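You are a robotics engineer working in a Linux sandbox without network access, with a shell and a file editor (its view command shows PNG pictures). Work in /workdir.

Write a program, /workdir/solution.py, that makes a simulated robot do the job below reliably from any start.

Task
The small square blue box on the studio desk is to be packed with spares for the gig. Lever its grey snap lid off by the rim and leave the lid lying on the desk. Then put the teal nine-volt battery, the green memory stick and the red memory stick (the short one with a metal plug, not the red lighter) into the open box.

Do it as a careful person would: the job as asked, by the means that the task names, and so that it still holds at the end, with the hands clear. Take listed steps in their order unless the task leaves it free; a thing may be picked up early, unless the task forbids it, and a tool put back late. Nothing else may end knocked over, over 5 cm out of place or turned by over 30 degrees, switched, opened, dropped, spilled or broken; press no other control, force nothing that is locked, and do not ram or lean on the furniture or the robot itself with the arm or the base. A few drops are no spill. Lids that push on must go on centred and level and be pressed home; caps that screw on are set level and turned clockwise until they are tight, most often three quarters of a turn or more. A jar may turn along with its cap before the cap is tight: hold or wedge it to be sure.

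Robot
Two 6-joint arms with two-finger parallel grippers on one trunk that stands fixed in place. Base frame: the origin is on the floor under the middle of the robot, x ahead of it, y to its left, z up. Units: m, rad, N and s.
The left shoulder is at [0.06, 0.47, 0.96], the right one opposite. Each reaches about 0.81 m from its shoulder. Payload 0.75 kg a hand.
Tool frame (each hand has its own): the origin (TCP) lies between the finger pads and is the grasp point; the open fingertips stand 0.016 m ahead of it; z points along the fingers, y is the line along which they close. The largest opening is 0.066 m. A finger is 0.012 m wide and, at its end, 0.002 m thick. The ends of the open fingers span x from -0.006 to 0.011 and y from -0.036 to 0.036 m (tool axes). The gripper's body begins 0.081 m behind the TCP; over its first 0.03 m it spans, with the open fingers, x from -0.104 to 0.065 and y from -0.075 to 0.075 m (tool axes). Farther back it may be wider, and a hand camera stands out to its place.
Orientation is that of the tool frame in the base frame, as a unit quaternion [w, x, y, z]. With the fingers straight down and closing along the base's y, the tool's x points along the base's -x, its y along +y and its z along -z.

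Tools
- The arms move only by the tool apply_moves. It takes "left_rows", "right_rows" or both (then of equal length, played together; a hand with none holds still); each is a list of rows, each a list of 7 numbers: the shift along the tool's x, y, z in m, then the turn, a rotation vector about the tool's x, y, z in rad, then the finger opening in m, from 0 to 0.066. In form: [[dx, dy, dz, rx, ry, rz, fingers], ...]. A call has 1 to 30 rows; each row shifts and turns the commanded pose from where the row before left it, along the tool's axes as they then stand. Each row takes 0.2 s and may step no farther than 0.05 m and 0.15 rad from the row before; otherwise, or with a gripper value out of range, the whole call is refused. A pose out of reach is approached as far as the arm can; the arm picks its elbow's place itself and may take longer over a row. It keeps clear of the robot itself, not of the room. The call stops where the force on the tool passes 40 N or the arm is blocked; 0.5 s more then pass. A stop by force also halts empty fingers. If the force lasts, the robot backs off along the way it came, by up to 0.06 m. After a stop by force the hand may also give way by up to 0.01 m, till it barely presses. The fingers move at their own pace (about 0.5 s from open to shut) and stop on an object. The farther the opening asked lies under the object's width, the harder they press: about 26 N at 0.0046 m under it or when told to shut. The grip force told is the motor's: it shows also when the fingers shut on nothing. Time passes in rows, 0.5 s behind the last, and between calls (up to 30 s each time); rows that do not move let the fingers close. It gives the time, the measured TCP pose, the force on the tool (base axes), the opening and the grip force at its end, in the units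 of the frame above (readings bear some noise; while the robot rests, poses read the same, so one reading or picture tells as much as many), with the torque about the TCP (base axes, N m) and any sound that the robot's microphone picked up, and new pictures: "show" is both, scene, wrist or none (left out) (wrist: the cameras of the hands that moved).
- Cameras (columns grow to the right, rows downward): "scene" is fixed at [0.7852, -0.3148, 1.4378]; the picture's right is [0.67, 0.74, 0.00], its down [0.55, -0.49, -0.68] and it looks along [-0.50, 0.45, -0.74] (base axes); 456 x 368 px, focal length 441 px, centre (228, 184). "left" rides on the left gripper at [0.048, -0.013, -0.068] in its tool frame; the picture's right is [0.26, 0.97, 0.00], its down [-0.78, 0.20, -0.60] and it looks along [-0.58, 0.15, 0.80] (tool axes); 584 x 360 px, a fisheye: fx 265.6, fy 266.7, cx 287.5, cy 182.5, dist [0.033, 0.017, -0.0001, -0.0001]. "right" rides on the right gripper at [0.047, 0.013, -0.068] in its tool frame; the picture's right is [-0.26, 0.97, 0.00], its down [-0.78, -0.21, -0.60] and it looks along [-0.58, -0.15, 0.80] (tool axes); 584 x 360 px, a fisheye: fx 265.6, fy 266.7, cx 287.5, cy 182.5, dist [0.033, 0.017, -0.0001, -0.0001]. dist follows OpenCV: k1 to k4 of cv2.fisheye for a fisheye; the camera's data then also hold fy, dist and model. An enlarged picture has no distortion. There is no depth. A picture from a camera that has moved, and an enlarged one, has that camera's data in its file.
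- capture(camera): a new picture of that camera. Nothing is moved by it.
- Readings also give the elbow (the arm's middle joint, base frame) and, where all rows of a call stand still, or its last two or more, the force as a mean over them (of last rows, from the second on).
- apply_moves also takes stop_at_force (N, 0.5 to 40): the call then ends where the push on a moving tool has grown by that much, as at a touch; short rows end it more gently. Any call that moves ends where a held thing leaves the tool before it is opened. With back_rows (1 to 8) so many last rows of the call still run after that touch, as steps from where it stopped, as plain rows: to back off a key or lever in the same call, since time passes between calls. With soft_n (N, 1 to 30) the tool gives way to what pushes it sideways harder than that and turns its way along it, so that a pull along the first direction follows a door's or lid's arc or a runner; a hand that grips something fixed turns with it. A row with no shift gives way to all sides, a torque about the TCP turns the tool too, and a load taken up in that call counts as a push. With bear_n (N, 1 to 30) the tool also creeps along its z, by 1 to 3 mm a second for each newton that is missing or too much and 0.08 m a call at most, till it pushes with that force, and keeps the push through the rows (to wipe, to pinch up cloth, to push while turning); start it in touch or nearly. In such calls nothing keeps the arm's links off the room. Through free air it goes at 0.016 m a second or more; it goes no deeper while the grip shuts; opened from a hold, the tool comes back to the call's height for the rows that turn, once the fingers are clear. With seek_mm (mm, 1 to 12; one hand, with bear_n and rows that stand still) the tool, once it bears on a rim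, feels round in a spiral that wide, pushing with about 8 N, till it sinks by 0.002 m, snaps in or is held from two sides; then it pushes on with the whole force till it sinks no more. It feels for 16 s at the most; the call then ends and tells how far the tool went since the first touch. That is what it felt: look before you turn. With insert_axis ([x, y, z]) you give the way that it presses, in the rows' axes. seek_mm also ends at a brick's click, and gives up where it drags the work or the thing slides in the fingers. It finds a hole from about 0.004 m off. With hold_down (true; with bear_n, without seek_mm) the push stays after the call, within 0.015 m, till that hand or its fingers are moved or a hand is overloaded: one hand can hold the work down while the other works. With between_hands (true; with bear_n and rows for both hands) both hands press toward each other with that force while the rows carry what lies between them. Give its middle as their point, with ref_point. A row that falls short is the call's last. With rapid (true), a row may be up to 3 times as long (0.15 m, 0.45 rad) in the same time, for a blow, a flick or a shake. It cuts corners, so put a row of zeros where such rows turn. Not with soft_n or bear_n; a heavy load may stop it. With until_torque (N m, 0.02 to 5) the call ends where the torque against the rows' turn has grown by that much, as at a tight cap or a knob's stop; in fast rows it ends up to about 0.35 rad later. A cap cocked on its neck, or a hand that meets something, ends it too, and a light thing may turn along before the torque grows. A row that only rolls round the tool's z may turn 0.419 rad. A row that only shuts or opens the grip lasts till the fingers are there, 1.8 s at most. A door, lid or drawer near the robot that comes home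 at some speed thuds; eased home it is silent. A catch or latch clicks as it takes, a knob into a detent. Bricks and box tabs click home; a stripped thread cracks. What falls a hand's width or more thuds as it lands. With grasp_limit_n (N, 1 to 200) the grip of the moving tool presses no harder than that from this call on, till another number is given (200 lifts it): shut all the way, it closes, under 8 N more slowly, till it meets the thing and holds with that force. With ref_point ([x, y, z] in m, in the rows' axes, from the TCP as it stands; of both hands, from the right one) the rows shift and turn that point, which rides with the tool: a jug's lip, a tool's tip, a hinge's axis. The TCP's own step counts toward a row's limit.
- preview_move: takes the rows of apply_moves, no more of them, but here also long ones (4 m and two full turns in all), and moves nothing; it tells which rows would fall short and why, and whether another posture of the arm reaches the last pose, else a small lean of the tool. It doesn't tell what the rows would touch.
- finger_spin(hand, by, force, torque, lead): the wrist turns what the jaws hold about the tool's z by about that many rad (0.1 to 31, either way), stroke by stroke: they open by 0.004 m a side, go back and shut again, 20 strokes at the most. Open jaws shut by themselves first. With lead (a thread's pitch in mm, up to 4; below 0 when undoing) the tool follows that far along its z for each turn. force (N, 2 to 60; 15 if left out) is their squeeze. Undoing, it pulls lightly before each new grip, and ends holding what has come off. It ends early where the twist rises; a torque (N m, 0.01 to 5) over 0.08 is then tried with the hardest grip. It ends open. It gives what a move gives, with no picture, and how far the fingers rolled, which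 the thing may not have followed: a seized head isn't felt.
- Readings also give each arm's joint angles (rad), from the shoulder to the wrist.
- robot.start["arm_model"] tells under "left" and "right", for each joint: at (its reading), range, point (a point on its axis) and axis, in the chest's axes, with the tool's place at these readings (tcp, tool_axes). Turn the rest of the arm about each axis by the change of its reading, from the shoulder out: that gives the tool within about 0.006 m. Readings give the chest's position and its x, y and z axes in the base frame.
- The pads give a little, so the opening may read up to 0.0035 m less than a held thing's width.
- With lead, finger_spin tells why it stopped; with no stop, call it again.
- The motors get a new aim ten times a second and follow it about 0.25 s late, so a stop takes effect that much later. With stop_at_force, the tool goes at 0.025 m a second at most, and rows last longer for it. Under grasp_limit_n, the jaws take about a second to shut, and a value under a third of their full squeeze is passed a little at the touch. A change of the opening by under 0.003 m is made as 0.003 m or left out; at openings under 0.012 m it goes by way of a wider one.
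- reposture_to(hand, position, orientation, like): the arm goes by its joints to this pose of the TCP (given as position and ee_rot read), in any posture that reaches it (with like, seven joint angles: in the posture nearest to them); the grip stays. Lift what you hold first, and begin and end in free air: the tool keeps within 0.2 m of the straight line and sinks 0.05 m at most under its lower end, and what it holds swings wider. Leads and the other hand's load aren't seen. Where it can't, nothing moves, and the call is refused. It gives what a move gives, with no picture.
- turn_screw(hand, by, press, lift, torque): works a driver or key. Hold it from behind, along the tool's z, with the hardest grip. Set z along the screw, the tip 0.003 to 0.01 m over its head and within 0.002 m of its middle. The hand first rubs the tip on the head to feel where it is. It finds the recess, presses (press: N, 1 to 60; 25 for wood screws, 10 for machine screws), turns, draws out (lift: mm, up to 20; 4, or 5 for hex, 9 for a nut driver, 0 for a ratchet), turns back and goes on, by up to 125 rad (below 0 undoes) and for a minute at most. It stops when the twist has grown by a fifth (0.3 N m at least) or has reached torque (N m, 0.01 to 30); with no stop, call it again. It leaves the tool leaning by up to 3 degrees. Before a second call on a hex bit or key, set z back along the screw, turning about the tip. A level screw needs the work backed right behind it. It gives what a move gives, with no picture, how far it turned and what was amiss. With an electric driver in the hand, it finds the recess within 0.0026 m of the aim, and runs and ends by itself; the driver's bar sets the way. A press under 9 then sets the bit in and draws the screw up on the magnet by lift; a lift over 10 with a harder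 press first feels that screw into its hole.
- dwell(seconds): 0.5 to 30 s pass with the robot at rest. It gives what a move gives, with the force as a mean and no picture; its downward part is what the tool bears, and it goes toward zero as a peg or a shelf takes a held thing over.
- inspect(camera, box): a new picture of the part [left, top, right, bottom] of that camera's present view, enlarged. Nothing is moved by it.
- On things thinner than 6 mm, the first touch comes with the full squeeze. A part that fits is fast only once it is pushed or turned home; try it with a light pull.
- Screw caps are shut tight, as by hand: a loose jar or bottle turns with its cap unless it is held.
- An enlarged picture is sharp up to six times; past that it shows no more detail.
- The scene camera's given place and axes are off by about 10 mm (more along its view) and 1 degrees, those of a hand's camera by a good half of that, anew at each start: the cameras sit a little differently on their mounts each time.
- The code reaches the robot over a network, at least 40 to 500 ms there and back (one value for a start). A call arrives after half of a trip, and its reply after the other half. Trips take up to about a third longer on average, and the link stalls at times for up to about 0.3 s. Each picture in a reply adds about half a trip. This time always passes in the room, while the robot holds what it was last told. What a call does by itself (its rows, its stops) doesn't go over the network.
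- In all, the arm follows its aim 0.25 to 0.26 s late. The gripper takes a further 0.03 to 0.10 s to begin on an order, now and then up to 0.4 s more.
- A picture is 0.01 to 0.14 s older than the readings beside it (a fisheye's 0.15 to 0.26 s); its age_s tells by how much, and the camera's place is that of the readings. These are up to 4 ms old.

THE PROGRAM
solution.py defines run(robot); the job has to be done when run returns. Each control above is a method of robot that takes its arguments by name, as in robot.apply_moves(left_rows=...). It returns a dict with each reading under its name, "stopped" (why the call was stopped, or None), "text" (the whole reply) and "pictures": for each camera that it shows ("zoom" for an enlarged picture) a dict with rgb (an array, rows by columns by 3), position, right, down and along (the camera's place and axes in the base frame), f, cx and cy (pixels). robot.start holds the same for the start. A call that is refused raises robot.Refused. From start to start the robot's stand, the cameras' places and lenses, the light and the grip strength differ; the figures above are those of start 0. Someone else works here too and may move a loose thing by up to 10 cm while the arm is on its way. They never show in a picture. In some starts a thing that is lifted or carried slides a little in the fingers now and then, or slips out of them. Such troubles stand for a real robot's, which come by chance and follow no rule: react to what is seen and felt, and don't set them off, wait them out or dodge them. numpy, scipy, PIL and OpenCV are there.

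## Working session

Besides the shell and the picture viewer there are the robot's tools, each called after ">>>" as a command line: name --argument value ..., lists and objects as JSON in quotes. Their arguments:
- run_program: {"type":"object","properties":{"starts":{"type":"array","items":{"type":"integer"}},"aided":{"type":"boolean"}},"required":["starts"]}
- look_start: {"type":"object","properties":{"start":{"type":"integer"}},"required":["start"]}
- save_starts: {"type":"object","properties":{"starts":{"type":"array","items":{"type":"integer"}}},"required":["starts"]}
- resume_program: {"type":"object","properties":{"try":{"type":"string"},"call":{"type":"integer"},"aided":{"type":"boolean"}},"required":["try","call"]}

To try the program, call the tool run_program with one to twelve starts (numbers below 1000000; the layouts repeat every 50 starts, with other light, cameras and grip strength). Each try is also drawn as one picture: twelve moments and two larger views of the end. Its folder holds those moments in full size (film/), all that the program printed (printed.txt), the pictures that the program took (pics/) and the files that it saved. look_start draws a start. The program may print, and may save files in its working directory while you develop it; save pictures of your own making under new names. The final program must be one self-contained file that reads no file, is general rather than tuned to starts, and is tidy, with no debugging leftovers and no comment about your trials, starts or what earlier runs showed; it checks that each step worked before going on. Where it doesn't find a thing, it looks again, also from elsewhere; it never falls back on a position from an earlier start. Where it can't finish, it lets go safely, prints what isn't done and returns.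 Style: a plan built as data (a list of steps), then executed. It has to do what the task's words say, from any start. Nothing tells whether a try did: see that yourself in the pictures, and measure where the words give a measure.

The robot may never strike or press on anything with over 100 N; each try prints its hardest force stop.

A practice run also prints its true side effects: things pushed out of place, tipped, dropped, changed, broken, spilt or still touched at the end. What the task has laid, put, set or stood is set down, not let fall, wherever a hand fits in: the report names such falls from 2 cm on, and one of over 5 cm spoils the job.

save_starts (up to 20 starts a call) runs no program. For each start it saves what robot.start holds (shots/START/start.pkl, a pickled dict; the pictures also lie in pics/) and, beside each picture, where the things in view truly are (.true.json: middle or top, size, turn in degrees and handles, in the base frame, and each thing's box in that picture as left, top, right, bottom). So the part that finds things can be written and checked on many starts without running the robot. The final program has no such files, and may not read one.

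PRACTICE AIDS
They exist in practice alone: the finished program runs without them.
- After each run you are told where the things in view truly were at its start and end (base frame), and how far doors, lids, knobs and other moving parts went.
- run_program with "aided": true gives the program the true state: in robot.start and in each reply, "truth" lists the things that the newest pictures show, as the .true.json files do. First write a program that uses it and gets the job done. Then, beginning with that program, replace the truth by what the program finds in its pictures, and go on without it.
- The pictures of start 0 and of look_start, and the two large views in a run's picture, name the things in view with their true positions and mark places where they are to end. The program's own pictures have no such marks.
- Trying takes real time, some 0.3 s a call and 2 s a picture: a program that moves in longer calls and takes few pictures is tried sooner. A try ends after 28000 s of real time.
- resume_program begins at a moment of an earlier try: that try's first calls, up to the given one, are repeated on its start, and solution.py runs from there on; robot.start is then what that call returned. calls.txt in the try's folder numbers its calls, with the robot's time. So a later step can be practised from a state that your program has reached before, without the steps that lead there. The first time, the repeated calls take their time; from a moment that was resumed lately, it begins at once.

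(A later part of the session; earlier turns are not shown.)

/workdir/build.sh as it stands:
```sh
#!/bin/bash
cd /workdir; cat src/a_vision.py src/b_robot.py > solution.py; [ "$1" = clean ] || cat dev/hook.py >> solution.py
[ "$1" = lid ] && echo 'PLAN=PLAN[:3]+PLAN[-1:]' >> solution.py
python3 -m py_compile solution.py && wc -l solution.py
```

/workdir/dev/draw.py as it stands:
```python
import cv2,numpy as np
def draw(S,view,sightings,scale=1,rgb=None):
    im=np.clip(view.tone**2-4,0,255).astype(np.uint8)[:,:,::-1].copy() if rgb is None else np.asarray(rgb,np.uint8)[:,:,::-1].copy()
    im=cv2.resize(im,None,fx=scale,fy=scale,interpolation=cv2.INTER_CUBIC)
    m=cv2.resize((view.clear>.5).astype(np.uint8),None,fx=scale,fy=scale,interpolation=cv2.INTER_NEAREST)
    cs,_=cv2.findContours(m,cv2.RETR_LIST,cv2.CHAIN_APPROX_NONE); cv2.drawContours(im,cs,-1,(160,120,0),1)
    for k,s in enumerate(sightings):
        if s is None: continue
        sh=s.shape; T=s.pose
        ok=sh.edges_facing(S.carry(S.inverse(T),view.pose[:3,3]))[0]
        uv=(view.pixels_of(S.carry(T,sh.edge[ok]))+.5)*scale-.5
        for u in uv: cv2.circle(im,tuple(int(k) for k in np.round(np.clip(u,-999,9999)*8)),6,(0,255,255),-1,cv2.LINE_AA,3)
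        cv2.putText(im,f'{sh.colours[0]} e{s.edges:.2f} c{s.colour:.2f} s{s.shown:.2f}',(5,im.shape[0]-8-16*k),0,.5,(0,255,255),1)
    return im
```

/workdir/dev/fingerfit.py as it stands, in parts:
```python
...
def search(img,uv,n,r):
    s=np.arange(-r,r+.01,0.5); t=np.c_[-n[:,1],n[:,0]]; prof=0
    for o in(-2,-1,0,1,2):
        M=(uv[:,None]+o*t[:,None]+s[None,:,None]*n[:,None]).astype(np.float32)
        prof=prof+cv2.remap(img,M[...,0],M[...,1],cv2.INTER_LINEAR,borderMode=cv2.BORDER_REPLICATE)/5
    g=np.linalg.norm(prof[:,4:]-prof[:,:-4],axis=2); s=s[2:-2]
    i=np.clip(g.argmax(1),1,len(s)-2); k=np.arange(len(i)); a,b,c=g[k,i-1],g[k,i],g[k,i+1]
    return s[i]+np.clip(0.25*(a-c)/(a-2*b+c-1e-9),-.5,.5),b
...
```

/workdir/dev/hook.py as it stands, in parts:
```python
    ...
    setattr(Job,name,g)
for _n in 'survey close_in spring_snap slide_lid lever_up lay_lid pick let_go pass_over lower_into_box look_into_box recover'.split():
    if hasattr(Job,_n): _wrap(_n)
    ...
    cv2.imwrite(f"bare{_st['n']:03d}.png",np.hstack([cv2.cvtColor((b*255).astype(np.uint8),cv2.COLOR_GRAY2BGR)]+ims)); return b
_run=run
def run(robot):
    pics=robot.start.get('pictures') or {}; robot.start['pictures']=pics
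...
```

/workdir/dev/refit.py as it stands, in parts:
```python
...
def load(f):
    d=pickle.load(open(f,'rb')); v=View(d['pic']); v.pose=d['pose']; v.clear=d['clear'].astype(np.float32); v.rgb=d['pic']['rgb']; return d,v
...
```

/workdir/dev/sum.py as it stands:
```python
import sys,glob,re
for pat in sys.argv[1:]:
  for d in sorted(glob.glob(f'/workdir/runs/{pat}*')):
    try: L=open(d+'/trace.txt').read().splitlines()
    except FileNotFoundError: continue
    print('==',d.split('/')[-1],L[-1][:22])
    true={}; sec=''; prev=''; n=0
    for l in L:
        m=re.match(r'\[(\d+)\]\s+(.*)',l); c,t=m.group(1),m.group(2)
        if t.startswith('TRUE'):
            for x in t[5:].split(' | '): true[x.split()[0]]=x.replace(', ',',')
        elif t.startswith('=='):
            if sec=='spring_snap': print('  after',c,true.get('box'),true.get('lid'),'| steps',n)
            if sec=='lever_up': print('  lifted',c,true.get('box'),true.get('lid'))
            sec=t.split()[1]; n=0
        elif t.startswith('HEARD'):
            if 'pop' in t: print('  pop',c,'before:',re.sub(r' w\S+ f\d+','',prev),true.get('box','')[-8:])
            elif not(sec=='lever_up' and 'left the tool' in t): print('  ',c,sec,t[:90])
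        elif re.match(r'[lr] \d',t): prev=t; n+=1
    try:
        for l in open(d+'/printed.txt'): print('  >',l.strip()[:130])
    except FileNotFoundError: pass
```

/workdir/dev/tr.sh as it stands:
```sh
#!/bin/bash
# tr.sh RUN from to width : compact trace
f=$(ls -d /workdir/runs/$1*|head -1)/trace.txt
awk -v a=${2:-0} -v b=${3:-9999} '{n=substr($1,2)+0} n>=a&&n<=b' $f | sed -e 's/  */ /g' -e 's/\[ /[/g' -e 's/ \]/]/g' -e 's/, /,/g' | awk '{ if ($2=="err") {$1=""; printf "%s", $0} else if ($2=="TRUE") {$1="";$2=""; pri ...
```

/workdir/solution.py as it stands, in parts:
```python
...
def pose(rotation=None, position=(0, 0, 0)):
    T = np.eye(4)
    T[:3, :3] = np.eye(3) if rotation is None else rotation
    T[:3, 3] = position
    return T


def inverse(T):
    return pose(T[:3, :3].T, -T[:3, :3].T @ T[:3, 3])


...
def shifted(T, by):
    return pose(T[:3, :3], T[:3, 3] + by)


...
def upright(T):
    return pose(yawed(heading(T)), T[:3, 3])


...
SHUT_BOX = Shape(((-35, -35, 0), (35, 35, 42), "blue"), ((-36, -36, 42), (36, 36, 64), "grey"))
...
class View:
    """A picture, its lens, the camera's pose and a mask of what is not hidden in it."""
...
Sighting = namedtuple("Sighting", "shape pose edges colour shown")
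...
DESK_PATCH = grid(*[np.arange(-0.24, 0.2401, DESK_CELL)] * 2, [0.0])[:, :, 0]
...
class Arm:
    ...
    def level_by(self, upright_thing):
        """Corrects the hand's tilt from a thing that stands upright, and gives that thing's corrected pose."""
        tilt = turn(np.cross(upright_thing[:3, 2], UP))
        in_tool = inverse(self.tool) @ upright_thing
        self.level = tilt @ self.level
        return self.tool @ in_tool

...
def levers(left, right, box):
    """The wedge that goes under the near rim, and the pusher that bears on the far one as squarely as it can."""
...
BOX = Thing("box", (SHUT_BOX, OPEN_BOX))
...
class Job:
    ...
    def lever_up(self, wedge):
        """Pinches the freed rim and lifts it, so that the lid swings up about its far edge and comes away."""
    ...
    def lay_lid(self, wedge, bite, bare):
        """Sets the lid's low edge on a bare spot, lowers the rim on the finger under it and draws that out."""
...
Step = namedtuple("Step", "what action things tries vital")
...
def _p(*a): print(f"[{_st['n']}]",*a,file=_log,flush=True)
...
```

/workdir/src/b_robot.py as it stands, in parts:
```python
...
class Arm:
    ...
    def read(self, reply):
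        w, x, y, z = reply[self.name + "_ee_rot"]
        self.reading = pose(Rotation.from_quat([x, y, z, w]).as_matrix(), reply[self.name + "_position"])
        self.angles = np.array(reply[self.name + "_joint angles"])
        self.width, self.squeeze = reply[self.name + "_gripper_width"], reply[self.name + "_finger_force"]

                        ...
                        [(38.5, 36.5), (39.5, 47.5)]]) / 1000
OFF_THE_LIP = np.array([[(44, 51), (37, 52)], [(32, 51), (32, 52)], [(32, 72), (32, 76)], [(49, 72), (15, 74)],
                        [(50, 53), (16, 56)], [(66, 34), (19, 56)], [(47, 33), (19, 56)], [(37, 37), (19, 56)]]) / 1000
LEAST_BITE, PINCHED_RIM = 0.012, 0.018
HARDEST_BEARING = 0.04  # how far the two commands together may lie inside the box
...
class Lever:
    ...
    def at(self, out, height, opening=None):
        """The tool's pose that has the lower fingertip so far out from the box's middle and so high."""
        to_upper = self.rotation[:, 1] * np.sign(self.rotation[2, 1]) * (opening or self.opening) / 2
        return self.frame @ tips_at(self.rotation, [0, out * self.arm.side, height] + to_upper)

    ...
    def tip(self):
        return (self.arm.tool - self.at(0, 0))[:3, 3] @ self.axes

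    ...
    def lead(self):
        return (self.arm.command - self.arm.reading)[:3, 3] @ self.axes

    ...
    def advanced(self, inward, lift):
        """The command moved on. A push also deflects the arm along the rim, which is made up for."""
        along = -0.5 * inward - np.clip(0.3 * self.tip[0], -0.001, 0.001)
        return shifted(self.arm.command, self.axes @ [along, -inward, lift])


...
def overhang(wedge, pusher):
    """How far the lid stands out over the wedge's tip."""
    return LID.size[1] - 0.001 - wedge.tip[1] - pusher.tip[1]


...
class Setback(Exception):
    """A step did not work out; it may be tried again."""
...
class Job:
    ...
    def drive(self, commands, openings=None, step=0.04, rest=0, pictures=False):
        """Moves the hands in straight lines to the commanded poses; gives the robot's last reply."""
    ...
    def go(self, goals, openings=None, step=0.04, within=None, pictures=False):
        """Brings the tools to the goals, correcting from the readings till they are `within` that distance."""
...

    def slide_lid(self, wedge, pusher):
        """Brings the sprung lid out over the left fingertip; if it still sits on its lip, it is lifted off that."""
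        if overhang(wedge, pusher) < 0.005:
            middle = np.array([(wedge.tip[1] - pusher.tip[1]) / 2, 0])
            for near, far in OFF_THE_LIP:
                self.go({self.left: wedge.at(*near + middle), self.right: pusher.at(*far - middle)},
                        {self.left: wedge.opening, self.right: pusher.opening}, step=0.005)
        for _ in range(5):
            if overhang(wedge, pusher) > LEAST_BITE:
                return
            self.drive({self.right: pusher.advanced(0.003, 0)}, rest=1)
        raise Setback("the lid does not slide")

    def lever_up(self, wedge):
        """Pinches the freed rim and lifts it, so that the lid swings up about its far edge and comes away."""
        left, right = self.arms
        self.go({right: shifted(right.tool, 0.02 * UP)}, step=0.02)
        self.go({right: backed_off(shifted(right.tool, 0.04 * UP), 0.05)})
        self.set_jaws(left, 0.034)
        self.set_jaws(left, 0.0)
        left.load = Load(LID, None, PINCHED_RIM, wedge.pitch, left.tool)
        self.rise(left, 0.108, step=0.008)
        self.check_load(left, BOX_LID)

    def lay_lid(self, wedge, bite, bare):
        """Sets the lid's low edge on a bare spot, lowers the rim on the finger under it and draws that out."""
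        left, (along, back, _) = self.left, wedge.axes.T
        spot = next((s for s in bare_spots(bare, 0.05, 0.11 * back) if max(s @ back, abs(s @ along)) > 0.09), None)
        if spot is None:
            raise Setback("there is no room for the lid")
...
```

```bash
cd /workdir && grep -n "def spring_snap" -A48 dev/b_robot_052.py; python3 dev/sum.py 051 052 053 057 | grep -e == -e pop -e after -e lifted | cut -c1-150
```

```text
495:    def spring_snap(self, frames):
496-        """Bears on the far rim, against the finger braced under the near one, and lifts till the snap lets go.
497-
498-        Both fingertips are kept just over the height at which they began, so that the box neither is held
499-        down nor tips. Gives how far the freed lid overhangs the left fingertip.
500-        """
501-        left, right = self.arms
502-        marks = {arm: inverse(frames[arm]) @ self.lever_pose(arm, frames[arm], 0, 0) for arm in self.arms}
503-        tip = lambda arm: (inverse(frames[arm]) @ arm.tool)[:3, 3] - marks[arm][:3, 3]
504-        lead = lambda arm: (arm.command - arm.reading)[:3, 3] @ frames[arm][:3, :3]
505-        wanted, sprung = {arm: tip(arm)[2] + 0.0015 for arm in self.arms}, False
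506-        for _ in range(40):
507-            overhang = 0.071 - tip(left)[1] + tip(right)[1]
508-            if overhang > LEAST_BITE:
509-                return overhang
510-            if lead(right)[1] - lead(left)[1] > HARDEST_BEARING:
511-                break
512-            low = {arm: wanted[arm] - tip(arm)[2] for arm in self.arms}
513-            if sprung or overhang > 0.006:
514-                steps = {left: (0, 0), right: (0.003, 0)}
515-            else:
516-                slack = max(0.010 - lead(left)[2], 0) * (low[left] > 0)
517-                steps = {left: (-0.0012, 0.001 + min(slack, 0.007) + np.clip(0.6 * low[left], -0.002, 0.002)),
518-                         right: (0.0012, np.clip(0.001 + 2 * low[right], -0.003, 0.005))}
519-            commands = {}
520-            for arm, (along, lift) in steps.items():
521-                shift = [-0.5 * abs(along) - np.clip(0.3 * tip(arm)[0], -0.001, 0.001), along, lift]
522-                commands[arm] = shifted(arm.command, frames[arm][:3, :3] @ shift)
523-            reply = self.drive(commands, {arm: arm.width for arm in self.arms}, rest=1)
524-            sprung = sprung or "pop" in (reply.get("heard") or "")
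525-        raise Setback("the lid's snap did not let go")
526-
527-    def lever_up(self):
528-        """Pinches the freed rim and lifts it, so that the lid swings up about its far edge and comes away."""
529-        left, right = self.arms
530-        self.go({right: shifted(right.tool, 0.02 * UP)}, step=0.02)
531-        self.go({right: backed_off(shifted(right.tool, 0.04 * UP), 0.05)})
532-        self.set_jaws(left, 0.034)
533-        self.set_jaws(left, 0.0)
534-        left.load = Load(LID, None, PINCHED_RIM, LEVER_PITCH, left.tool)
535-        self.rise(left, 0.108, step=0.008)
536-        self.check_load(left, BOX_LID)
537-
538-    def lay_lid(self, frame, bite, bare):
539-        """Sets the lid's low edge on a bare spot, lowers the rim on the finger under it and draws that out."""
540-        left, back = self.left, frame[:3, 1]
541-        spots = [spot for spot in bare_spots(bare, 0.05, 0.11 * back) if spot @ back > 0.09 or abs(spot @ frame[:3, 0]) > 0.09]
542-        if not spots:
543-            raise Setback("there is no room for the lid")
== 051_start12 [188] cpu 34.138407503
  pop 22 before: l 490,118,813 lag -2,9,-20 r 485,43,820 lag 4,-8,-9  y-90 t3
  after 22 box [490,74,771] y-90 t0 lid [486,89,805] y-98 t13 | steps 10
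  lifted 27 box [491,77,771] y-95 t0 lid [491,84,833] y-110 t41
== 051_start13 [151] cpu 27.400972814
  pop 24 before: l 507,173,824 lag 1,12,-15 r 488,89,826 lag 6,-12,-10  y-89 t6
  after 24 box [490,120,771] y-88 t0 lid [490,141,807] y-94 t6 | steps 12
  lifted 29 box [492,128,771] y-90 t0 lid [493,138,833] y-97 t40
== 051_start14 [98] cpu 24.968593304
  pop 22 before: l 393,115,818 lag -1,9,-14 r 402,35,826 lag -1,-8,-20  y-90 t3
  after 22 box [389,76,771] y-89 t0 lid [389,89,806] y-90 t5 | steps 10
  lifted 27 box [390,75,771] y-89 t0 lid [390,80,836] y-92 t32
== 051_start15 [170] cpu 35.452241887
  pop 21 before: l 444,164,820 lag 0,7,-10 r 436,87,819 lag 2,-13,-24  y-91 t1
  after 23 box [438,124,771] y-89 t0 lid [439,140,809] y-92 t4 | steps 11
  lifted 28 box [441,125,771] y-88 t0 lid [441,130,835] y-93 t32
== 051_start16 [98] cpu 20.335478276
  pop 23 before: l 450,68,820 lag -0,9,-17 r 455,-16,830 lag -2,-12,-26  y-90 t3
  after 23 box [437,22,771] y-88 t0 lid [438,37,808] y-90 t7 | steps 11
  lifted 28 box [439,36,771] y-87 t0 lid [442,36,838] y-90 t41
== 051_start17 [150] cpu 32.116183569
  pop 22 before: l 439,112,814 lag -1,8,-17 r 439,39,821 lag -1,-8,-22  y-90 t3
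  after 23 box [439,74,771] y-89 t0 lid [439,90,807] y-90 t6 | steps 11
  lifted 28 box [440,88,771] y-88 t0 lid [441,90,836] y-89 t40
== 052_start18 [158] cpu 31.842654019
  pop 24 before: l 495,117,819 lag -3,12,-21 r 493,41,826 lag 8,-9,-8  y-88 t8
  after 24 box [489,73,771] y-89 t0 lid [488,94,810] y-93 t10 | steps 12
  lifted 29 box [492,86,771] y-86 t0 lid [492,94,840] y-91 t41
== 052_start19 [185] cpu 40.547111105
  pop 21 before: l 496,164,821 lag -1,8,-14 r 497,80,829 lag 5,-9,-12  y-90 t2
  after 22 box [489,124,771] y-89 t0 lid [488,143,808] y-92 t6 | steps 10
  lifted 27 box [488,132,771] y-96 t0 lid [491,142,841] y-104 t40
== 052_start20 [106] cpu 24.147477495
  pop 21 before: l 382,107,816 lag -0,7,-8 r 393,39,823 lag 1,-9,-23  y-90 t0
  after 28 box [394,73,771] y-88 t0 lid [391,96,807] y-91 t17 | steps 16
  lifted 33 box [395,80,771] y-93 t0 lid [397,91,845] y-99 t39
== 052_start21 [158] cpu 36.246654633
  pop 21 before: l 442,166,816 lag -2,8,-14 r 448,83,824 lag 3,-9,-22  y-91 t2
  after 22 box [464,130,771] y-60 t0 lid [466,134,807] y-104 t6 | steps 10
  lifted 27 box [465,141,771] y-56 t0 lid [472,134,842] y-102 t32
== 052_start22 [94] cpu 23.079593315
  pop 23 before: l 438,64,814 lag 0,10,-15 r 450,-15,828 lag -0,-11,-22  y-90 t2
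  after 23 box [438,22,771] y-89 t0 lid [438,37,808] y-90 t8 | steps 11
  lifted 29 box [438,25,771] y-88 t0 lid [442,27,845] y-90 t31
== 052_start23 [153] cpu 33.812300812
  pop 22 before: l 454,117,825 lag 1,9,-17 r 444,34,822 lag 2,-8,-15  y-91 t2
  after 22 box [437,73,771] y-89 t0 lid [437,88,807] y-92 t6 | steps 10
  lifted 27 box [439,75,771] y-88 t0 lid [440,79,829] y-91 t32
== 052_start24 [108] cpu 25.03922875
  pop 22 before: l 497,121,818 lag -2,11,-21 r 504,33,828 lag 6,-8,2  y-89 t4
  after 22 box [491,75,771] y-88 t0 lid [493,90,807] y-93 t6 | steps 10
  lifted 27 box [488,78,771] y-95 t0 lid [492,86,836] y-112 t40
== 052_start25 [69] cpu 49.1028893460
  pop 23 before: l 509,177,827 lag -1,12,-16 r 490,90,824 lag 6,-9,-2  y-90 t8
  after 28 box [500,133,777] y-87 t10 lid [500,140,810] y-97 t10 | steps 16
  after 48 box [525,133,771] y-78 t0 lid [525,133,805] y-127 t2 | steps 9
  lifted 53 box [528,125,771] y-77 t0 lid [529,116,803] y-146 t0
== 052_start26 [225] cpu 98.81474624
  pop 21 before: l 391,117,815 lag 0,8,-6 r 388,41,817 lag 2,-9,-24  y-90 t3
  after 32 box [393,84,783] y-89 t25 lid [392,99,813] y-91 t23 | steps 20
  after 83 box [388,87,771] y-91 t0 lid [390,105,808] y-93 t5 | steps 10
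  lifted 88 box [388,90,771] y-91 t0 lid [391,96,837] y-93 t31
== 052_start27 [161] cpu 44.674897454
  pop 19 before: l 453,173,821 lag 1,6,-12 r 461,75,831 lag 1,-7,-12  y-90 t1
  after 21 box [441,125,771] y-89 t0 lid [439,144,807] y-99 t12 | steps 9
  lifted 26 box [442,136,771] y-95 t0 lid [444,141,840] y-113 t41
== 052_start28 [109] cpu 29.55674825
  pop 24 before: l 455,70,825 lag 1,11,-11 r 459,-16,832 lag 1,-12,-19  y-89 t4
  after 29 box [446,28,771] y-88 t0 lid [444,44,811] y-92 t1 | steps 17
  lifted 34 box [447,31,771] y-92 t0 lid [447,36,839] y-104 t40
== 052_start29 [158] cpu 29.295797491
  pop 22 before: l 437,113,816 lag -3,11,-18 r 446,38,822 lag 3,-8,-19  y-90 t2
  after 23 box [440,74,771] y-89 t0 lid [444,92,809] y-95 t8 | steps 11
  lifted 28 box [442,89,771] y-86 t0 lid [448,93,841] y-92 t40
== 053_start25 [150] cpu 29.289893803
  pop 20 before: l 506,177,826 lag -4,8,-17 r 488,88,818 lag 2,-9,-14  y-90 t3
  after 20 box [490,127,771] y-89 t0 lid [486,141,805] y-101 t9 | steps 8
  lifted 28 box [487,139,771] y-100 t0 lid [489,150,830] y-121 t40
== 053_start26 [146] cpu 30.912063335
  pop 22 before: l 392,117,815 lag 0,8,-4 r 387,41,817 lag 1,-9,-25  y-90 t3
  after 22 box [390,79,773] y-90 t4 lid [390,82,807] y-90 t4 | steps 10
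  lifted 36 box [394,90,771] y-103 t0 lid [400,111,841] y-110 t39
== 057_start20 [39] cpu 11.560747847
  pop 21 before: l 382,107,816 lag -0,6,-12 F10 r 394,39,823 lag 3,-9,-24 F8  y-90 t0
  after 21 box [387,74,771] y-89 t0 lid [387,84,806] y-90 t5 | steps 9
  lifted 27 box [387,76,771] y-89 t0 lid [390,78,842] y-92 t31
== 057_start26 [49] cpu 12.3232325779
  pop 22 before: l 392,117,814 lag -0,9,-5 F10 r 388,41,818 lag 1,-9,-22 F14  y-90 t4
  after 22 box [391,78,775] y-90 t6 lid [391,83,808] y-90 t6 | steps 10
  lifted 37 box [393,84,771] y-90 t0 lid [396,91,838] y-91 t32
== 057_start28 [105] cpu 54.847386046
  pop 23 before: l 453,70,823 lag -2,11,-16 F12 r 460,-15,834 lag -0,-10,-15 F16  y-89 t5
  after 23 box [442,29,774] y-89 t5 lid [442,33,807] y-89 t5 | steps 11
  pop 58 before: r 473,7,832 lag 8,-13,-19 F12  y-89 t6
```

```bash
cd /workdir && python3 - <<'E'
p='src/b_robot.py'; s=open(p).read()
def rep(a,b):
    global s
    assert s.count(a)==1,(s.count(a),a)
    s=s.replace(a,b)
a=s.index('OFF_THE_LIP = '); b=s.index('LEAST_BITE, PINCHED_RIM')
s=s[:a]+'''ONTO_THE_LID = np.array([[(44, 49), (39, 50)], [(30, 49), (30, 50)]]) / 1000
OFF_THE_LIP = np.array([[(30, 70), (30, 73)], [(38, 70), (22, 72)], [(47, 70), (13, 72)], [(47, 52), (13, 55)]]) / 1000
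UNDER_THE_RIM = np.array([[(66, 52), (19, 55)], [(66, 34), (19, 55)], [(47, 33), (19, 55)], [(37, 37), (19, 55)]]) / 1000
'''+s[b:]
a=s.index('    def slide_lid'); b=s.index('    def lever_up')
s=s[:a]+'''    def slide_lid(self, wedge, pusher):
        """Brings the sprung lid out over the left fingertip."""
        if overhang(wedge, pusher) < 0.005:
            self.lift_off_lip(wedge, pusher)
        for _ in range(5):
            if overhang(wedge, pusher) > LEAST_BITE:
                return
            self.drive({self.right: pusher.advanced(0.003, 0)}, rest=1)
        raise Setback("the lid does not slide")

    def lift_off_lip(self, wedge, pusher):
        """Takes a loose lid that still sits on its lip between two fingertips, and sets it down off centre."""
        middle = np.array([(wedge.tip[1] - pusher.tip[1]) / 2, 0])

        def move(near, far):
            self.go({self.left: wedge.at(*near + middle), self.right: pusher.at(*far - middle)},
                    {self.left: wedge.opening, self.right: pusher.opening}, step=0.005)
            return overhang(wedge, pusher)

        on_lid = [move(*places) for places in ONTO_THE_LID][-1]
        for places in OFF_THE_LIP:
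            if move(*places) > on_lid + 0.005:
                raise Setback("the lid slipped from between the fingertips")
        for places in UNDER_THE_RIM:
            move(*places)
            if pusher.lead[2] < -0.016:
                raise Setback("a fingertip has come down on the lid")

'''+s[b:]
open(p,'w').write(s)
h=open('dev/hook.py').read()
if 'state.pkl' not in h:
    h=h.replace('''_run=run
''','''_sl=Job.slide_lid
def _s(self,wedge,pusher):
    fix=lambda x:(x.pose,x.edges)
    _pk.dump(dict(n=_st['n'],arms=[(a.command,a.opening,a.mount,a.level) for a in self.arms],desk=self.desk,boxes=[wedge.box.pose,pusher.box.pose],rot=pusher.rotation),open(f"state{_st['n']:03d}.pkl",'wb'))
    return _sl(self,wedge,pusher)
Job.slide_lid=_s
_run=run
''')
    h=h.replace("spring_snap slide_lid","spring_snap slide_lid lift_off_lip")
    open('dev/hook.py','w').write(h)
E
./build.sh lid
```

```text
1399 solution.py
```

>>> run_program --starts '[28,20,22,26]' --aided true

```text
start 28: the program ran to its end; ended at 94 s after 52 calls; force stops 0; side effects: none; picture: runs/063_start28/film.png
truly, at the start (base frame, m): ear plug box middle [0.44, 0.03, 0.771], turned -90.0 degrees; nine volt battery middle [0.48, -0.19, 0.792], turned -90.0 degrees; memory stick middle [0.426, -0.13, 0.787], turned -90.0 degrees; memory stick middle [0.516, -0.12, 0.787], turned -90.0 degrees; ear plug box lid middle [0.44, 0.03, 0.803], turned -90.0 degrees; white adapter lead middle [0.515, -0.023, 0.759]; usb plug middle [0.516, -0.03, 0.754], turned 80.0 degrees; video adapter middle [0.57, 0.065, 0.755], turned 76.0 degrees; laptop lid middle [0.476, -0.241, 0.78], turned to -0.0 degrees (shut 0.0, open 103.0); loose usb cable middle [0.61, 0.081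, 0.755]; jack plug middle [0.572, -0.044, 0.754], turned 13.0 degrees; laptop middle [0.483, -0.241, 0.761], turned -86.0 degrees; usb plug middle [0.627, 0.215, 0.754], turned -62.0 degrees; usb plug middle [0.624, -0.069, 0.754], turned 38.0 degrees; loose audio cable middle [0.702, 0.058, 0.763]; loose usb cable middle [0.703, 0.031, 0.758]
truly, at the end (base frame, m): ear plug box middle [0.443, 0.032, 0.771], turned -91.0 degrees; nine volt battery middle [0.48, -0.19, 0.792], turned -90.0 degrees; memory stick middle [0.426, -0.13, 0.787], turned -90.0 degrees; memory stick middle [0.516, -0.12, 0.787], turned -90.0 degrees; laptop lid middle [0.476, -0.241, 0.78], turned to -0.0 degrees (shut 0.0, open 103.0); laptop middle [0.483, -0.241, 0.761], turned -86.0 degrees; ear plug box lid middle [0.444, 0.15, 0.761], turned -91.0 degrees; kick fader middle [0.414, -0.548, 0.815], slid to -0.0 (shut 0.0, open 0.08); first f key middle [0.464, -0.574, 0.856], turned to -0.0 degrees (shut 0.0, open 4.0); snare fader middle [0.414, -0.583, 0.815], slid to -0.0 (shut 0.0, open 0.08); first f sharp key middle [0.484, -0.586, 0.865], turned to -0.0 degrees (shut 0.0, open 6.0); first g key middle [0.46, -0.598, 0.855], turned to -0.0 degrees (shut 0.0, open 4.0); hats fader middle [0.414, -0.617, 0.815], slid to -0.0 (shut 0.0, open 0.08); first g sharp key middle [0.484, -0.609, 0.865], turned to -0.0 degrees (shut 0.0, open 6.0); first a key middle [0.46, -0.62, 0.855], turned to -0.0 degrees (shut 0.0, open 4.0); first a sharp key middle [0.484, -0.631, 0.865], turned to -0.0 degrees (shut 0.0, open 6.0)
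truly, parts that move: laptop lid turns from 0 (shut) to 103 (open) degrees: -0 at the start, -0 to -0 on the way, -0 at the end; kick fader slides from 0 (shut) to 80 (open) mm: -0 at the start, -0 to -0 on the way, -0 at the end; first f key turns from 0 (shut) to 4 (open) degrees: -0 at the start, -0 to -0 on the way, -0 at the end; snare fader slides from 0 (shut) to 80 (open) mm: -0 at the start, -0 to -0 on the way, -0 at the end; first f sharp key turns from 0 (shut) to 6 (open) degrees: -0 at the start, -0 to -0 on the way, -0 at the end; first g key turns from 0 (shut) to 4 (open) degrees: -0 at the start, -0 to -0 on the way, -0 at the end; hats fader slides from 0 (shut) to 80 (open) mm: -0 at the start, -0 to -0 on the way, -0 at the end; first g sharp key turns from 0 (shut) to 6 (open) degrees: -0 at the start, -0 to -0 on the way, -0 at the end
Done.

start 20: the program ran to its end; ended at 72 s after 40 calls; force stops 0; side effects: none; picture: runs/063_start20/film.png
truly, at the start (base frame, m): ear plug box middle [0.39, 0.08, 0.771], turned -90.0 degrees; nine volt battery middle [0.43, -0.14, 0.792], turned -90.0 degrees; memory stick middle [0.376, -0.08, 0.787], turned -90.0 degrees; memory stick middle [0.466, -0.07, 0.787], turned -90.0 degrees; ear plug box lid middle [0.39, 0.08, 0.803], turned -90.0 degrees; laptop lid middle [0.426, -0.191, 0.78], turned to -0.0 degrees (shut 0.0, open 103.0); laptop middle [0.433, -0.191, 0.761], turned -86.0 degrees; white adapter lead middle [0.465, 0.027, 0.759]; usb plug middle [0.466, 0.02, 0.754], turned 80.0 degrees; jack plug middle [0.522, 0.006, 0.754], turned 13.0 degrees; video adapter middle [0.52, 0.115, 0.755], turned 76.0 degrees; usb plug middle [0.574, -0.019, 0.754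], turned 38.0 degrees; loose usb cable middle [0.56, 0.131, 0.755]; usb plug middle [0.577, 0.265, 0.754], turned -62.0 degrees; usb hub lead middle [0.628, -0.226, 0.754]; usb hub middle [0.666, -0.07, 0.76], turned -78.0 degrees
truly, at the end (base frame, m): ear plug box middle [0.392, 0.085, 0.771], turned -88.0 degrees; nine volt battery middle [0.43, -0.14, 0.792], turned -90.0 degrees; memory stick middle [0.376, -0.08, 0.787], turned -90.0 degrees; memory stick middle [0.466, -0.07, 0.787], turned -90.0 degrees; ear plug box lid middle [0.407, 0.213, 0.761], turned -93.0 degrees; laptop lid middle [0.426, -0.191, 0.78], turned to -0.0 degrees (shut 0.0, open 103.0); kick fader middle [0.364, -0.498, 0.815], slid to -0.0 (shut 0.0, open 0.08); first f key middle [0.414, -0.524, 0.856], turned to -0.0 degrees (shut 0.0, open 4.0); laptop middle [0.433, -0.191, 0.761], turned -86.0 degrees; snare fader middle [0.364, -0.533, 0.815], slid to -0.0 (shut 0.0, open 0.08); first f sharp key middle [0.434, -0.536, 0.865], turned to -0.0 degrees (shut 0.0, open 6.0); first g key middle [0.41, -0.548, 0.855], turned to -0.0 degrees (shut 0.0, open 4.0); first g sharp key middle [0.434, -0.559, 0.865], turned to -0.0 degrees (shut 0.0, open 6.0); first a key middle [0.41, -0.57, 0.855], turned to -0.0 degrees (shut 0.0, open 4.0); red keyboard arp button middle [0.525, -0.501, 0.88], slid to -0.0 (shut 0.0, open 0.002); hats fader middle [0.364, -0.567, 0.815], slid to -0.0 (shut 0.0, open 0.08)
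truly, parts that move: laptop lid turns from 0 (shut) to 103 (open) degrees: -0 at the start, -0 to -0 on the way, -0 at the end; kick fader slides from 0 (shut) to 80 (open) mm: -0 at the start, -0 to -0 on the way, -0 at the end; first f key turns from 0 (shut) to 4 (open) degrees: -0 at the start, -0 to -0 on the way, -0 at the end; snare fader slides from 0 (shut) to 80 (open) mm: -0 at the start, -0 to -0 on the way, -0 at the end; first f sharp key turns from 0 (shut) to 6 (open) degrees: -0 at the start, -0 to -0 on the way, -0 at the end; first g key turns from 0 (shut) to 4 (open) degrees: -0 at the start, -0 to -0 on the way, -0 at the end; first g sharp key turns from 0 (shut) to 6 (open) degrees: -0 at the start, -0 to -0 on the way, -0 at the end; first a key turns from 0 (shut) to 4 (open) degrees: -0 at the start, -0 to -0 on the way, -0 at the end
Done.

start 22: the program ran to its end; ended at 67 s after 41 calls; force stops 0; side effects: none; picture: runs/063_start22/film.png
truly, at the start (base frame, m): ear plug box middle [0.44, 0.03, 0.771], turned -90.0 degrees; nine volt battery middle [0.48, -0.19, 0.792], turned -90.0 degrees; memory stick middle [0.426, -0.13, 0.787], turned -90.0 degrees; memory stick middle [0.516, -0.12, 0.787], turned -90.0 degrees; ear plug box lid middle [0.44, 0.03, 0.803], turned -90.0 degrees; laptop lid middle [0.476, -0.241, 0.78], turned to -0.0 degrees (shut 0.0, open 103.0); laptop middle [0.483, -0.241, 0.761], turned -86.0 degrees; white adapter lead middle [0.515, -0.023, 0.759]; usb plug middle [0.516, -0.03, 0.754], turned 80.0 degrees; video adapter middle [0.57, 0.065, 0.755], turned 76.0 degrees; jack plug middle [0.572, -0.044, 0.754], turned 13.0 degrees; loose usb cable middle [0.609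, 0.082, 0.755]; usb plug middle [0.627, 0.216, 0.754], turned -62.0 degrees; usb plug middle [0.624, -0.069, 0.754], turned 38.0 degrees
truly, at the end (base frame, m): ear plug box middle [0.441, 0.026, 0.771], turned -88.0 degrees; nine volt battery middle [0.48, -0.19, 0.792], turned -90.0 degrees; memory stick middle [0.426, -0.13, 0.787], turned -90.0 degrees; memory stick middle [0.516, -0.12, 0.787], turned -90.0 degrees; laptop lid middle [0.476, -0.241, 0.78], turned to -0.0 degrees (shut 0.0, open 103.0); laptop middle [0.483, -0.241, 0.761], turned -86.0 degrees; ear plug box lid middle [0.45, 0.149, 0.761], turned -90.0 degrees; kick fader middle [0.414, -0.548, 0.815], slid to -0.0 (shut 0.0, open 0.08); snare fader middle [0.414, -0.583, 0.815], slid to -0.0 (shut 0.0, open 0.08); hats fader middle [0.414, -0.617, 0.815], slid to -0.0 (shut 0.0, open 0.08); bass fader middle [0.414, -0.652, 0.815], slid to -0.0 (shut 0.0, open 0.08); red keyboard hold button middle [0.576, -0.581, 0.88], slid to -0.0 (shut 0.0, open 0.002); usb plug middle [0.627, 0.216, 0.754], turned -62.0 degrees; white adapter lead middle [0.515, -0.023, 0.759]; usb plug middle [0.516, -0.03, 0.754], turned 80.0 degrees; red keyboard octave up button middle [0.576, -0.611, 0.88], slid to -0.0 (shut 0.0, open 0.002)
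truly, parts that move: laptop lid turns from 0 (shut) to 103 (open) degrees: -0 at the start, -0 to -0 on the way, -0 at the end; kick fader slides from 0 (shut) to 80 (open) mm: -0 at the start, -0 to -0 on the way, -0 at the end; first f key turns from 0 (shut) to 4 (open) degrees: -0 at the start, -0 to -0 on the way, -0 at the end; snare fader slides from 0 (shut) to 80 (open) mm: -0 at the start, -0 to -0 on the way, -0 at the end; first g key turns from 0 (shut) to 4 (open) degrees: -0 at the start, -0 to -0 on the way, -0 at the end; hats fader slides from 0 (shut) to 80 (open) mm: -0 at the start, -0 to -0 on the way, -0 at the end; first a key turns from 0 (shut) to 4 (open) degrees: -0 at the start, -0 to -0 on the way, -0 at the end; bass fader slides from 0 (shut) to 80 (open) mm: -0 at the start, -0 to -0 on the way, -0 at the end
Done.

start 26: the program ran to its end; ended at 76 s after 40 calls; force stops 0; side effects: none; picture: runs/063_start26/film.png
truly, at the start (base frame, m): ear plug box middle [0.39, 0.08, 0.771], turned -90.0 degrees; nine volt battery middle [0.43, -0.14, 0.792], turned -90.0 degrees; memory stick middle [0.376, -0.08, 0.787], turned -90.0 degrees; memory stick middle [0.466, -0.07, 0.787], turned -90.0 degrees; laptop lid middle [0.426, -0.191, 0.78], turned to -0.0 degrees (shut 0.0, open 103.0); laptop middle [0.433, -0.191, 0.761], turned -86.0 degrees; ear plug box lid middle [0.39, 0.08, 0.803], turned -90.0 degrees; white adapter lead middle [0.465, 0.027, 0.759]; usb plug middle [0.466, 0.02, 0.754], turned 80.0 degrees; jack plug middle [0.522, 0.006, 0.754], turned 13.0 degrees; usb plug middle [0.574, -0.019, 0.754], turned 38.0 degrees; video adapter middle [0.52, 0.115, 0.755], turned 76.0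 degrees; usb hub lead middle [0.628, -0.226, 0.754]; loose usb cable middle [0.56, 0.131, 0.755]; usb hub middle [0.666, -0.07, 0.76], turned -78.0 degrees; lighter middle [0.649, 0.032, 0.757], turned -164.0 degrees
truly, at the end (base frame, m): ear plug box middle [0.387, 0.088, 0.771], turned -89.0 degrees; nine volt battery middle [0.43, -0.14, 0.792], turned -90.0 degrees; memory stick middle [0.376, -0.08, 0.787], turned -90.0 degrees; memory stick middle [0.466, -0.07, 0.787], turned -90.0 degrees; ear plug box lid middle [0.387, 0.213, 0.761], turned -91.0 degrees; laptop lid middle [0.426, -0.191, 0.78], turned to -0.0 degrees (shut 0.0, open 103.0); kick fader middle [0.364, -0.498, 0.815], slid to -0.0 (shut 0.0, open 0.08); laptop middle [0.433, -0.191, 0.761], turned -86.0 degrees; first f key middle [0.414, -0.524, 0.856], turned to -0.0 degrees (shut 0.0, open 4.0); snare fader middle [0.364, -0.533, 0.815], slid to -0.0 (shut 0.0, open 0.08); first g key middle [0.41, -0.548, 0.855], turned to -0.0 degrees (shut 0.0, open 4.0); red keyboard arp button middle [0.525, -0.501, 0.88], slid to -0.0 (shut 0.0, open 0.002); first a key middle [0.41, -0.57, 0.855], turned to -0.0 degrees (shut 0.0, open 4.0); hats fader middle [0.364, -0.567, 0.815], slid to -0.0 (shut 0.0, open 0.08); first b key middle [0.415, -0.594, 0.856], turned to -0.0 degrees (shut 0.0, open 4.0); bass fader middle [0.364, -0.602, 0.815], slid to -0.0 (shut 0.0, open 0.08)
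truly, parts that move: laptop lid turns from 0 (shut) to 103 (open) degrees: -0 at the start, -0 to -0 on the way, -0 at the end; kick fader slides from 0 (shut) to 80 (open) mm: -0 at the start, -0 to -0 on the way, -0 at the end; first f key turns from 0 (shut) to 4 (open) degrees: -0 at the start, -0 to -0 on the way, -0 at the end; snare fader slides from 0 (shut) to 80 (open) mm: -0 at the start, -0 to -0 on the way, -0 at the end; first f sharp key turns from 0 (shut) to 6 (open) degrees: -0 at the start, -0 to -0 on the way, -0 at the end; first g key turns from 0 (shut) to 4 (open) degrees: -0 at the start, -0 to -0 on the way, -0 at the end; first g sharp key turns from 0 (shut) to 6 (open) degrees: -0 at the start, -0 to -0 on the way, -0 at the end; first a key turns from 0 (shut) to 4 (open) degrees: -0 at the start, -0 to -0 on the way, -0 at the end
Done.
```

```bash
cd /workdir && for s in 28 20 22 26; do echo "#### $s"; dev/tr.sh 063_start$s 19 60 190 | grep -v -e wide -e near | sed -n '/lift_off_lip/,/lever_up/p'; done
```

```text
#### 28
[24] == lift_off_lip 
  T  box [439,32,771] y-90 t0 | lid [439,31,805] y-89 t3
[25] l 453,80,829 lag -3,1,-14 w45.0 f0 F20 r 460,-20,827 lag 1,3,10 w18.4 f2 F9 err 1,1,-2 1,0,2
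  T  box [441,32,771] y-90 t0 | lid [441,31,804] y-88 t2
[26] l 456,73,829 lag 4,9,2 w45.5 f2 F22 r 463,-16,825 lag 4,-5,7 w18.7 f2 F24 err 3,8,-2 4,-5,1
  T  box [442,30,771] y-91 t0 | lid [445,29,817] y-90 t1
[27] l 457,70,847 lag 0,10,-22 w45.5 f2 F12 r 464,-18,840 lag 0,-12,-29 w18.7 f2 F10 err 5,5,-4 5,-7,-8
  T  lid [444,38,818] y-90 t1
[28] l 457,79,848 lag 2,6,-18 w45.4 f1 F19 r 464,-10,842 lag 4,-10,-4 w18.4 f1 F23 err 5,6,-3 5,-7,-5
  T  lid [444,47,819] y-89 t1
[29] l 456,88,850 lag 1,6,-17 w45.4 f1 F16 r 463,-1,841 lag 3,-10,-4 w18.5 f2 F22 err 4,6,-2 3,-7,-6
  T  box [443,29,771] y-90 t0 | lid [444,47,803] y-89 t0
[30] l 456,88,832 lag 4,9,2 w45.5 f2 F21 r 464,-0,825 lag 5,-9,-3 w18.5 f3 F21 err 4,6,-2 4,-6,-5
  T  lid [443,50,803] y-90 t0
[31] l 453,103,832 lag -2,1,-12 w45.0 f0 F18 r 457,-1,826 lag -2,-4,-20 w18.0 f0 F23 err 2,2,-2 -2,-1,-4
[32] l 453,102,815 lag 1,2,4 w45.0 f0 F15 r 457,-1,826 lag -6,-6,-27 w18.0 f0 F9 err 2,1,-0 -2,-1,-3
[33] l 452,82,815 lag 0,2,5 w45.0 f0 F17 r 462,-1,831 lag -5,-4,-24 w18.0 f0 F8 err 0,-0,0 3,-1,2
  T  lid [443,46,804] y-89 t1
[34] l 452,73,818 lag -0,3,4 w45.0 f0 F15 r 461,-2,829 lag -1,-4,-19 w18.0 f0 F21 err -0,1,-1 1,-2,-0
  T  lid [444,48,804] y-90 t2
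[35] r 458,-0,829 lag -2,-5,-20 w18.0 f0 F20
[35] == lever_up 
#### 20
#### 22
#### 26
```

```bash
cd /workdir && cat > dev/from_pop.py <<'E'

# ======== resume from a pop
import glob as _gl, re as _re
def _from_pop(job):
    d='/workdir/runs/'+_RUN; L=open(d+'/trace.txt').read().splitlines()
    mounts=[np.array(list(map(float,_re.search(r'mount \[(.*)\]',l).group(1).split())))/1e3 for l in L if ' mount ' in l]
    line=[l for l in L if l.startswith(f'[{_CALL}]') and ' lag ' in l][-1]
    lags=[np.array(list(map(float,m.split(','))))/1e3 for m in _re.findall(r'lag (\S+)',line)]
    n=max(int(l[1:l.index(']')]) for l in L if '== spring_snap' in l and int(l[1:l.index(']')])<_CALL)
    P=[_pk.load(open(f,'rb')) for f in sorted(_gl.glob(f'{d}/v{n:03d}_*SHUT_BOX.pkl'))]
    boxes=[]
    for arm,m,lag in zip(job.arms,mounts,lags):
        p=max((p for p in P if np.linalg.norm(np.array(p['pic']['position'])-(arm.reading@arm.mount)[:3,3])<0.04),key=lambda p:p['got'][1])
        now=arm.reading; arm.reading=View(p['pic']).pose@inverse(arm.mount); arm.mount=shifted(arm.mount,m)
        place=arm.level_by(arm.reading@arm.mount@inverse(p['pose'])@p['got'][0]); arm.reading=now
        boxes.append(Sighting(SHUT_BOX,upright(place),1,1,1)); arm.command=shifted(now,-lag); arm.opening=arm.width
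    wedge,pusher=levers(job.left,job.right,boxes[0]); pusher.box=boxes[1]
    job.known[BOX]=boxes[0]; job.sprung=True; job.desk=boxes[0].pose[2,3]
    _p('tips',wedge.tip*1e3,pusher.tip*1e3)
    job.slide_lid(wedge,pusher); bite=overhang(wedge,pusher); job.lever_up(wedge)
    job.lay_lid(wedge,bite,(np.linalg.norm(DESK_PATCH,axis=-1)>0.05)*1.0)
PLAN=[Step('pop',_from_pop,(),1,False)]+PLAN[1:3]+PLAN[-1:]
E
cat > dev/pop.sh <<'E'
#!/bin/bash
cd /workdir; ./build.sh >/dev/null; echo "_RUN='$1'; _CALL=$2" >> solution.py; cat dev/from_pop.py >> solution.py
E
chmod +x dev/pop.sh; dev/pop.sh 062_start20 20
```

```text
(no output)
```

>>> resume_program --try "062_start20" --call 20 --aided true

```text
start 20: the program ran to its end; ended at 98 s after 31 calls; force stops 0; side effects: none; picture: runs/064_start20/film.png
truly, at the start (base frame, m): ear plug box middle [0.39, 0.08, 0.771], turned -90.0 degrees; nine volt battery middle [0.43, -0.14, 0.792], turned -90.0 degrees; memory stick middle [0.376, -0.08, 0.787], turned -90.0 degrees; memory stick middle [0.466, -0.07, 0.787], turned -90.0 degrees; ear plug box lid middle [0.39, 0.08, 0.803], turned -90.0 degrees; laptop lid middle [0.426, -0.191, 0.78], turned to -0.0 degrees (shut 0.0, open 103.0); laptop middle [0.433, -0.191, 0.761], turned -86.0 degrees; white adapter lead middle [0.465, 0.027, 0.759]; usb plug middle [0.466, 0.02, 0.754], turned 80.0 degrees; jack plug middle [0.522, 0.006, 0.754], turned 13.0 degrees; video adapter middle [0.52, 0.115, 0.755], turned 76.0 degrees; usb plug middle [0.574, -0.019, 0.754], turned 38.0 degrees; loose usb cable middle [0.56, 0.131, 0.755]; usb plug middle [0.577, 0.265, 0.754], turned -62.0 degrees; usb hub lead middle [0.628, -0.226, 0.754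]; usb hub middle [0.666, -0.07, 0.76], turned -78.0 degrees
truly, at the end (base frame, m): ear plug box middle [0.401, 0.086, 0.771], turned -90.0 degrees; nine volt battery middle [0.43, -0.14, 0.792], turned -90.0 degrees; memory stick middle [0.376, -0.08, 0.787], turned -90.0 degrees; memory stick middle [0.466, -0.07, 0.787], turned -90.0 degrees; ear plug box lid middle [0.404, 0.207, 0.761], turned -100.0 degrees; laptop lid middle [0.426, -0.191, 0.78], turned to -0.0 degrees (shut 0.0, open 103.0); kick fader middle [0.364, -0.498, 0.815], slid to -0.0 (shut 0.0, open 0.08); first f key middle [0.414, -0.524, 0.856], turned to -0.0 degrees (shut 0.0, open 4.0); laptop middle [0.433, -0.191, 0.761], turned -86.0 degrees; snare fader middle [0.364, -0.533, 0.815], slid to -0.0 (shut 0.0, open 0.08); first f sharp key middle [0.434, -0.536, 0.865], turned to -0.0 degrees (shut 0.0, open 6.0); first g key middle [0.41, -0.548, 0.855], turned to -0.0 degrees (shut 0.0, open 4.0); first g sharp key middle [0.434, -0.559, 0.865], turned to -0.0 degrees (shut 0.0, open 6.0); first a key middle [0.41, -0.57, 0.855], turned to -0.0 degrees (shut 0.0, open 4.0); red keyboard arp button middle [0.525, -0.501, 0.88], slid to -0.0 (shut 0.0, open 0.002); hats fader middle [0.364, -0.567, 0.815], slid to -0.0 (shut 0.0, open 0.08)
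truly, parts that move: laptop lid turns from 0 (shut) to 103 (open) degrees: -0 at the start, -0 to -0 on the way, -0 at the end; kick fader slides from 0 (shut) to 80 (open) mm: -0 at the start, -0 to -0 on the way, -0 at the end; first f key turns from 0 (shut) to 4 (open) degrees: -0 at the start, -0 to -0 on the way, -0 at the end; snare fader slides from 0 (shut) to 80 (open) mm: -0 at the start, -0 to -0 on the way, -0 at the end; first f sharp key turns from 0 (shut) to 6 (open) degrees: -0 at the start, -0 to -0 on the way, -0 at the end; first g key turns from 0 (shut) to 4 (open) degrees: -0 at the start, -0 to -0 on the way, -0 at the end; first g sharp key turns from 0 (shut) to 6 (open) degrees: -0 at the start, -0 to -0 on the way, -0 at the end; first a key turns from 0 (shut) to 4 (open) degrees: -0 at the start, -0 to -0 on the way, -0 at the end
leave the lid lying on the desk: the lid is not seen lying flat on the desk
Done.
```

```bash
cd /workdir && dev/tr.sh 064_start20 0 22 190 | grep -v -e wide -e near; dev/pop.sh 062_start28 24
```

```text
[0] tips [-2.8 32.9 40.4] [-2.2 35.5 56.1]
[0] == slide_lid 
[0] == lift_off_lip 
  T  box [393,83,771] y-90 t0 | battery [430,-140,792] y-90 t0 | stick [376,-80,787] y-90 t0 | stick [466,-70,787] y-90 t0 | lid [393,82,804] y-90 t3
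[1] l 384,118,822 lag -1,-1,-8 w45.1 f0 F16 r 395,38,821 lag -0,6,9 w18.6 f1 F8 err -0,1,-3 -2,2,-0
[2] HEARD snap None
  T  box [401,81,771] y-90 t0 | lid [401,81,803] y-89 t0
[2] l 387,109,821 lag 4,6,2 w45.8 f2 F16 r 405,41,820 lag 8,-4,3 w20.2 f14 F13 err 4,7,-4 8,-4,-1
[3] HEARD None stopped in row 11 (right hand): the held thing left the tool; the commanded pose is now the measured one
  T  box [401,82,773] y-91 t3 | lid [401,80,805] y-90 t3
  T  box [399,77,774] y-91 t3 | lid [399,78,806] y-90 t3
[4] l 385,107,840 lag -1,8,-16 w45.8 f2 F13 r 401,38,836 lag 4,-12,-28 w18.6 f2 F13 err 2,4,-5 5,-7,-8
  T  box [402,81,780] y-90 t12 | lid [402,87,811] y-88 t12
[5] l 388,117,840 lag 2,7,-17 w45.8 f2 F16 r 404,48,848 lag 10,-9,6 w18.2 f2 F20 err 4,6,-6 8,-5,5
  T  box [400,93,777] y-89 t6 | lid [400,96,809] y-88 t6
[6] l 387,126,841 lag 2,7,-16 w45.8 f3 F13 r 406,56,842 lag 11,-10,3 w18.6 f3 F28 err 2,6,-4 9,-7,-1
  T  box [404,95,771] y-90 t0 | lid [404,95,803] y-89 t0
[7] l 391,124,839 lag 9,8,13 w44.2 f0 F35 r 409,54,833 lag 14,-11,9 w18.6 f3 F34 err 7,5,11 12,-8,6
  T  box [400,101,771] y-91 t0 | lid [400,101,803] y-90 t0
[8] l 386,138,825 lag 3,-3,5 w45.1 f0 F5 r 395,58,826 lag 3,2,10 w17.6 f0 F7 err 1,-1,-3 -2,2,-1
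  T  lid [400,101,803] y-89 t0
[9] l 386,139,810 lag -1,-1,5 w45.1 f0 F11 r 397,55,826 lag -3,-2,-17 w17.6 f0 F21 err 0,0,1 0,-1,-1
  T  box [400,92,774] y-90 t6 | lid [400,96,806] y-89 t6
[10] l 385,121,807 lag 1,3,2 w45.4 f1 F15 r 400,54,828 lag 2,-3,3 w17.9 f2 F17 err 1,1,-2 4,-2,1
[11] HEARD pop None
  T  box [401,79,771] y-88 t0 | lid [402,99,805] y-90 t3
[11] l 382,107,810 lag -5,2,-13 w45.1 f0 F9 r 397,57,829 lag 3,-2,6 w17.6 f0 F16 err -1,-3,-2 0,1,3
[11] == lever_up 
  T  lid [399,99,805] y-96 t5
[12] r 396,58,849 lag -2,-5,-23 w17.6 f0 F9 err -1,1,-0
  T  lid [399,98,805] y-96 t6
[13] r 397,19,925 lag -1,0,-13 w17.6 f0 F20 err 1,-1,4
  T  box [402,74,771] y-88 t0 | lid [399,92,806] y-96 t9
[14] l 383,107,812 lag -4,1,-12 w33.9 f0 F9
  T  box [402,78,771] y-89 t1 | lid [401,87,815] y-103 t30
[15] l 387,101,827 lag 0,-4,3 w19.5 f30 F4
  T  box [401,86,771] y-90 t0 | lid [400,92,839] y-105 t39
[16] l 386,103,853 lag -2,-1,-10 w16.3 f30 F13 err -1,2,-3
[16] == lay_lid 
  T  lid [403,196,841] y-105 t39
[17] l 389,206,854 lag -1,-2,-6 w16.3 f30 F15 err 0,-1,2
  T  lid [403,196,784] y-106 t40
[18] l 390,206,800 lag 1,-3,10 w16.3 f30 F24 err 1,-1,6
  T  lid [402,199,778] y-101 t32
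[19] l 391,207,793 lag 2,-2,4 w30.4 f0 F7
  T  lid [402,201,770] y-97 t14
[20] l 388,204,779 lag 0,-2,5 w44.8 f0 F18 err -0,-2,-0
  T  lid [404,207,761] y-100 t0
[21] l 392,251,778 lag -2,-6,-4 w44.8 f0 F13 err -0,-4,-0
[22] l 392,275,801 lag -1,-3,-6 w45.4 f0 F14 err -1,-0,-3
[22] == survey
```

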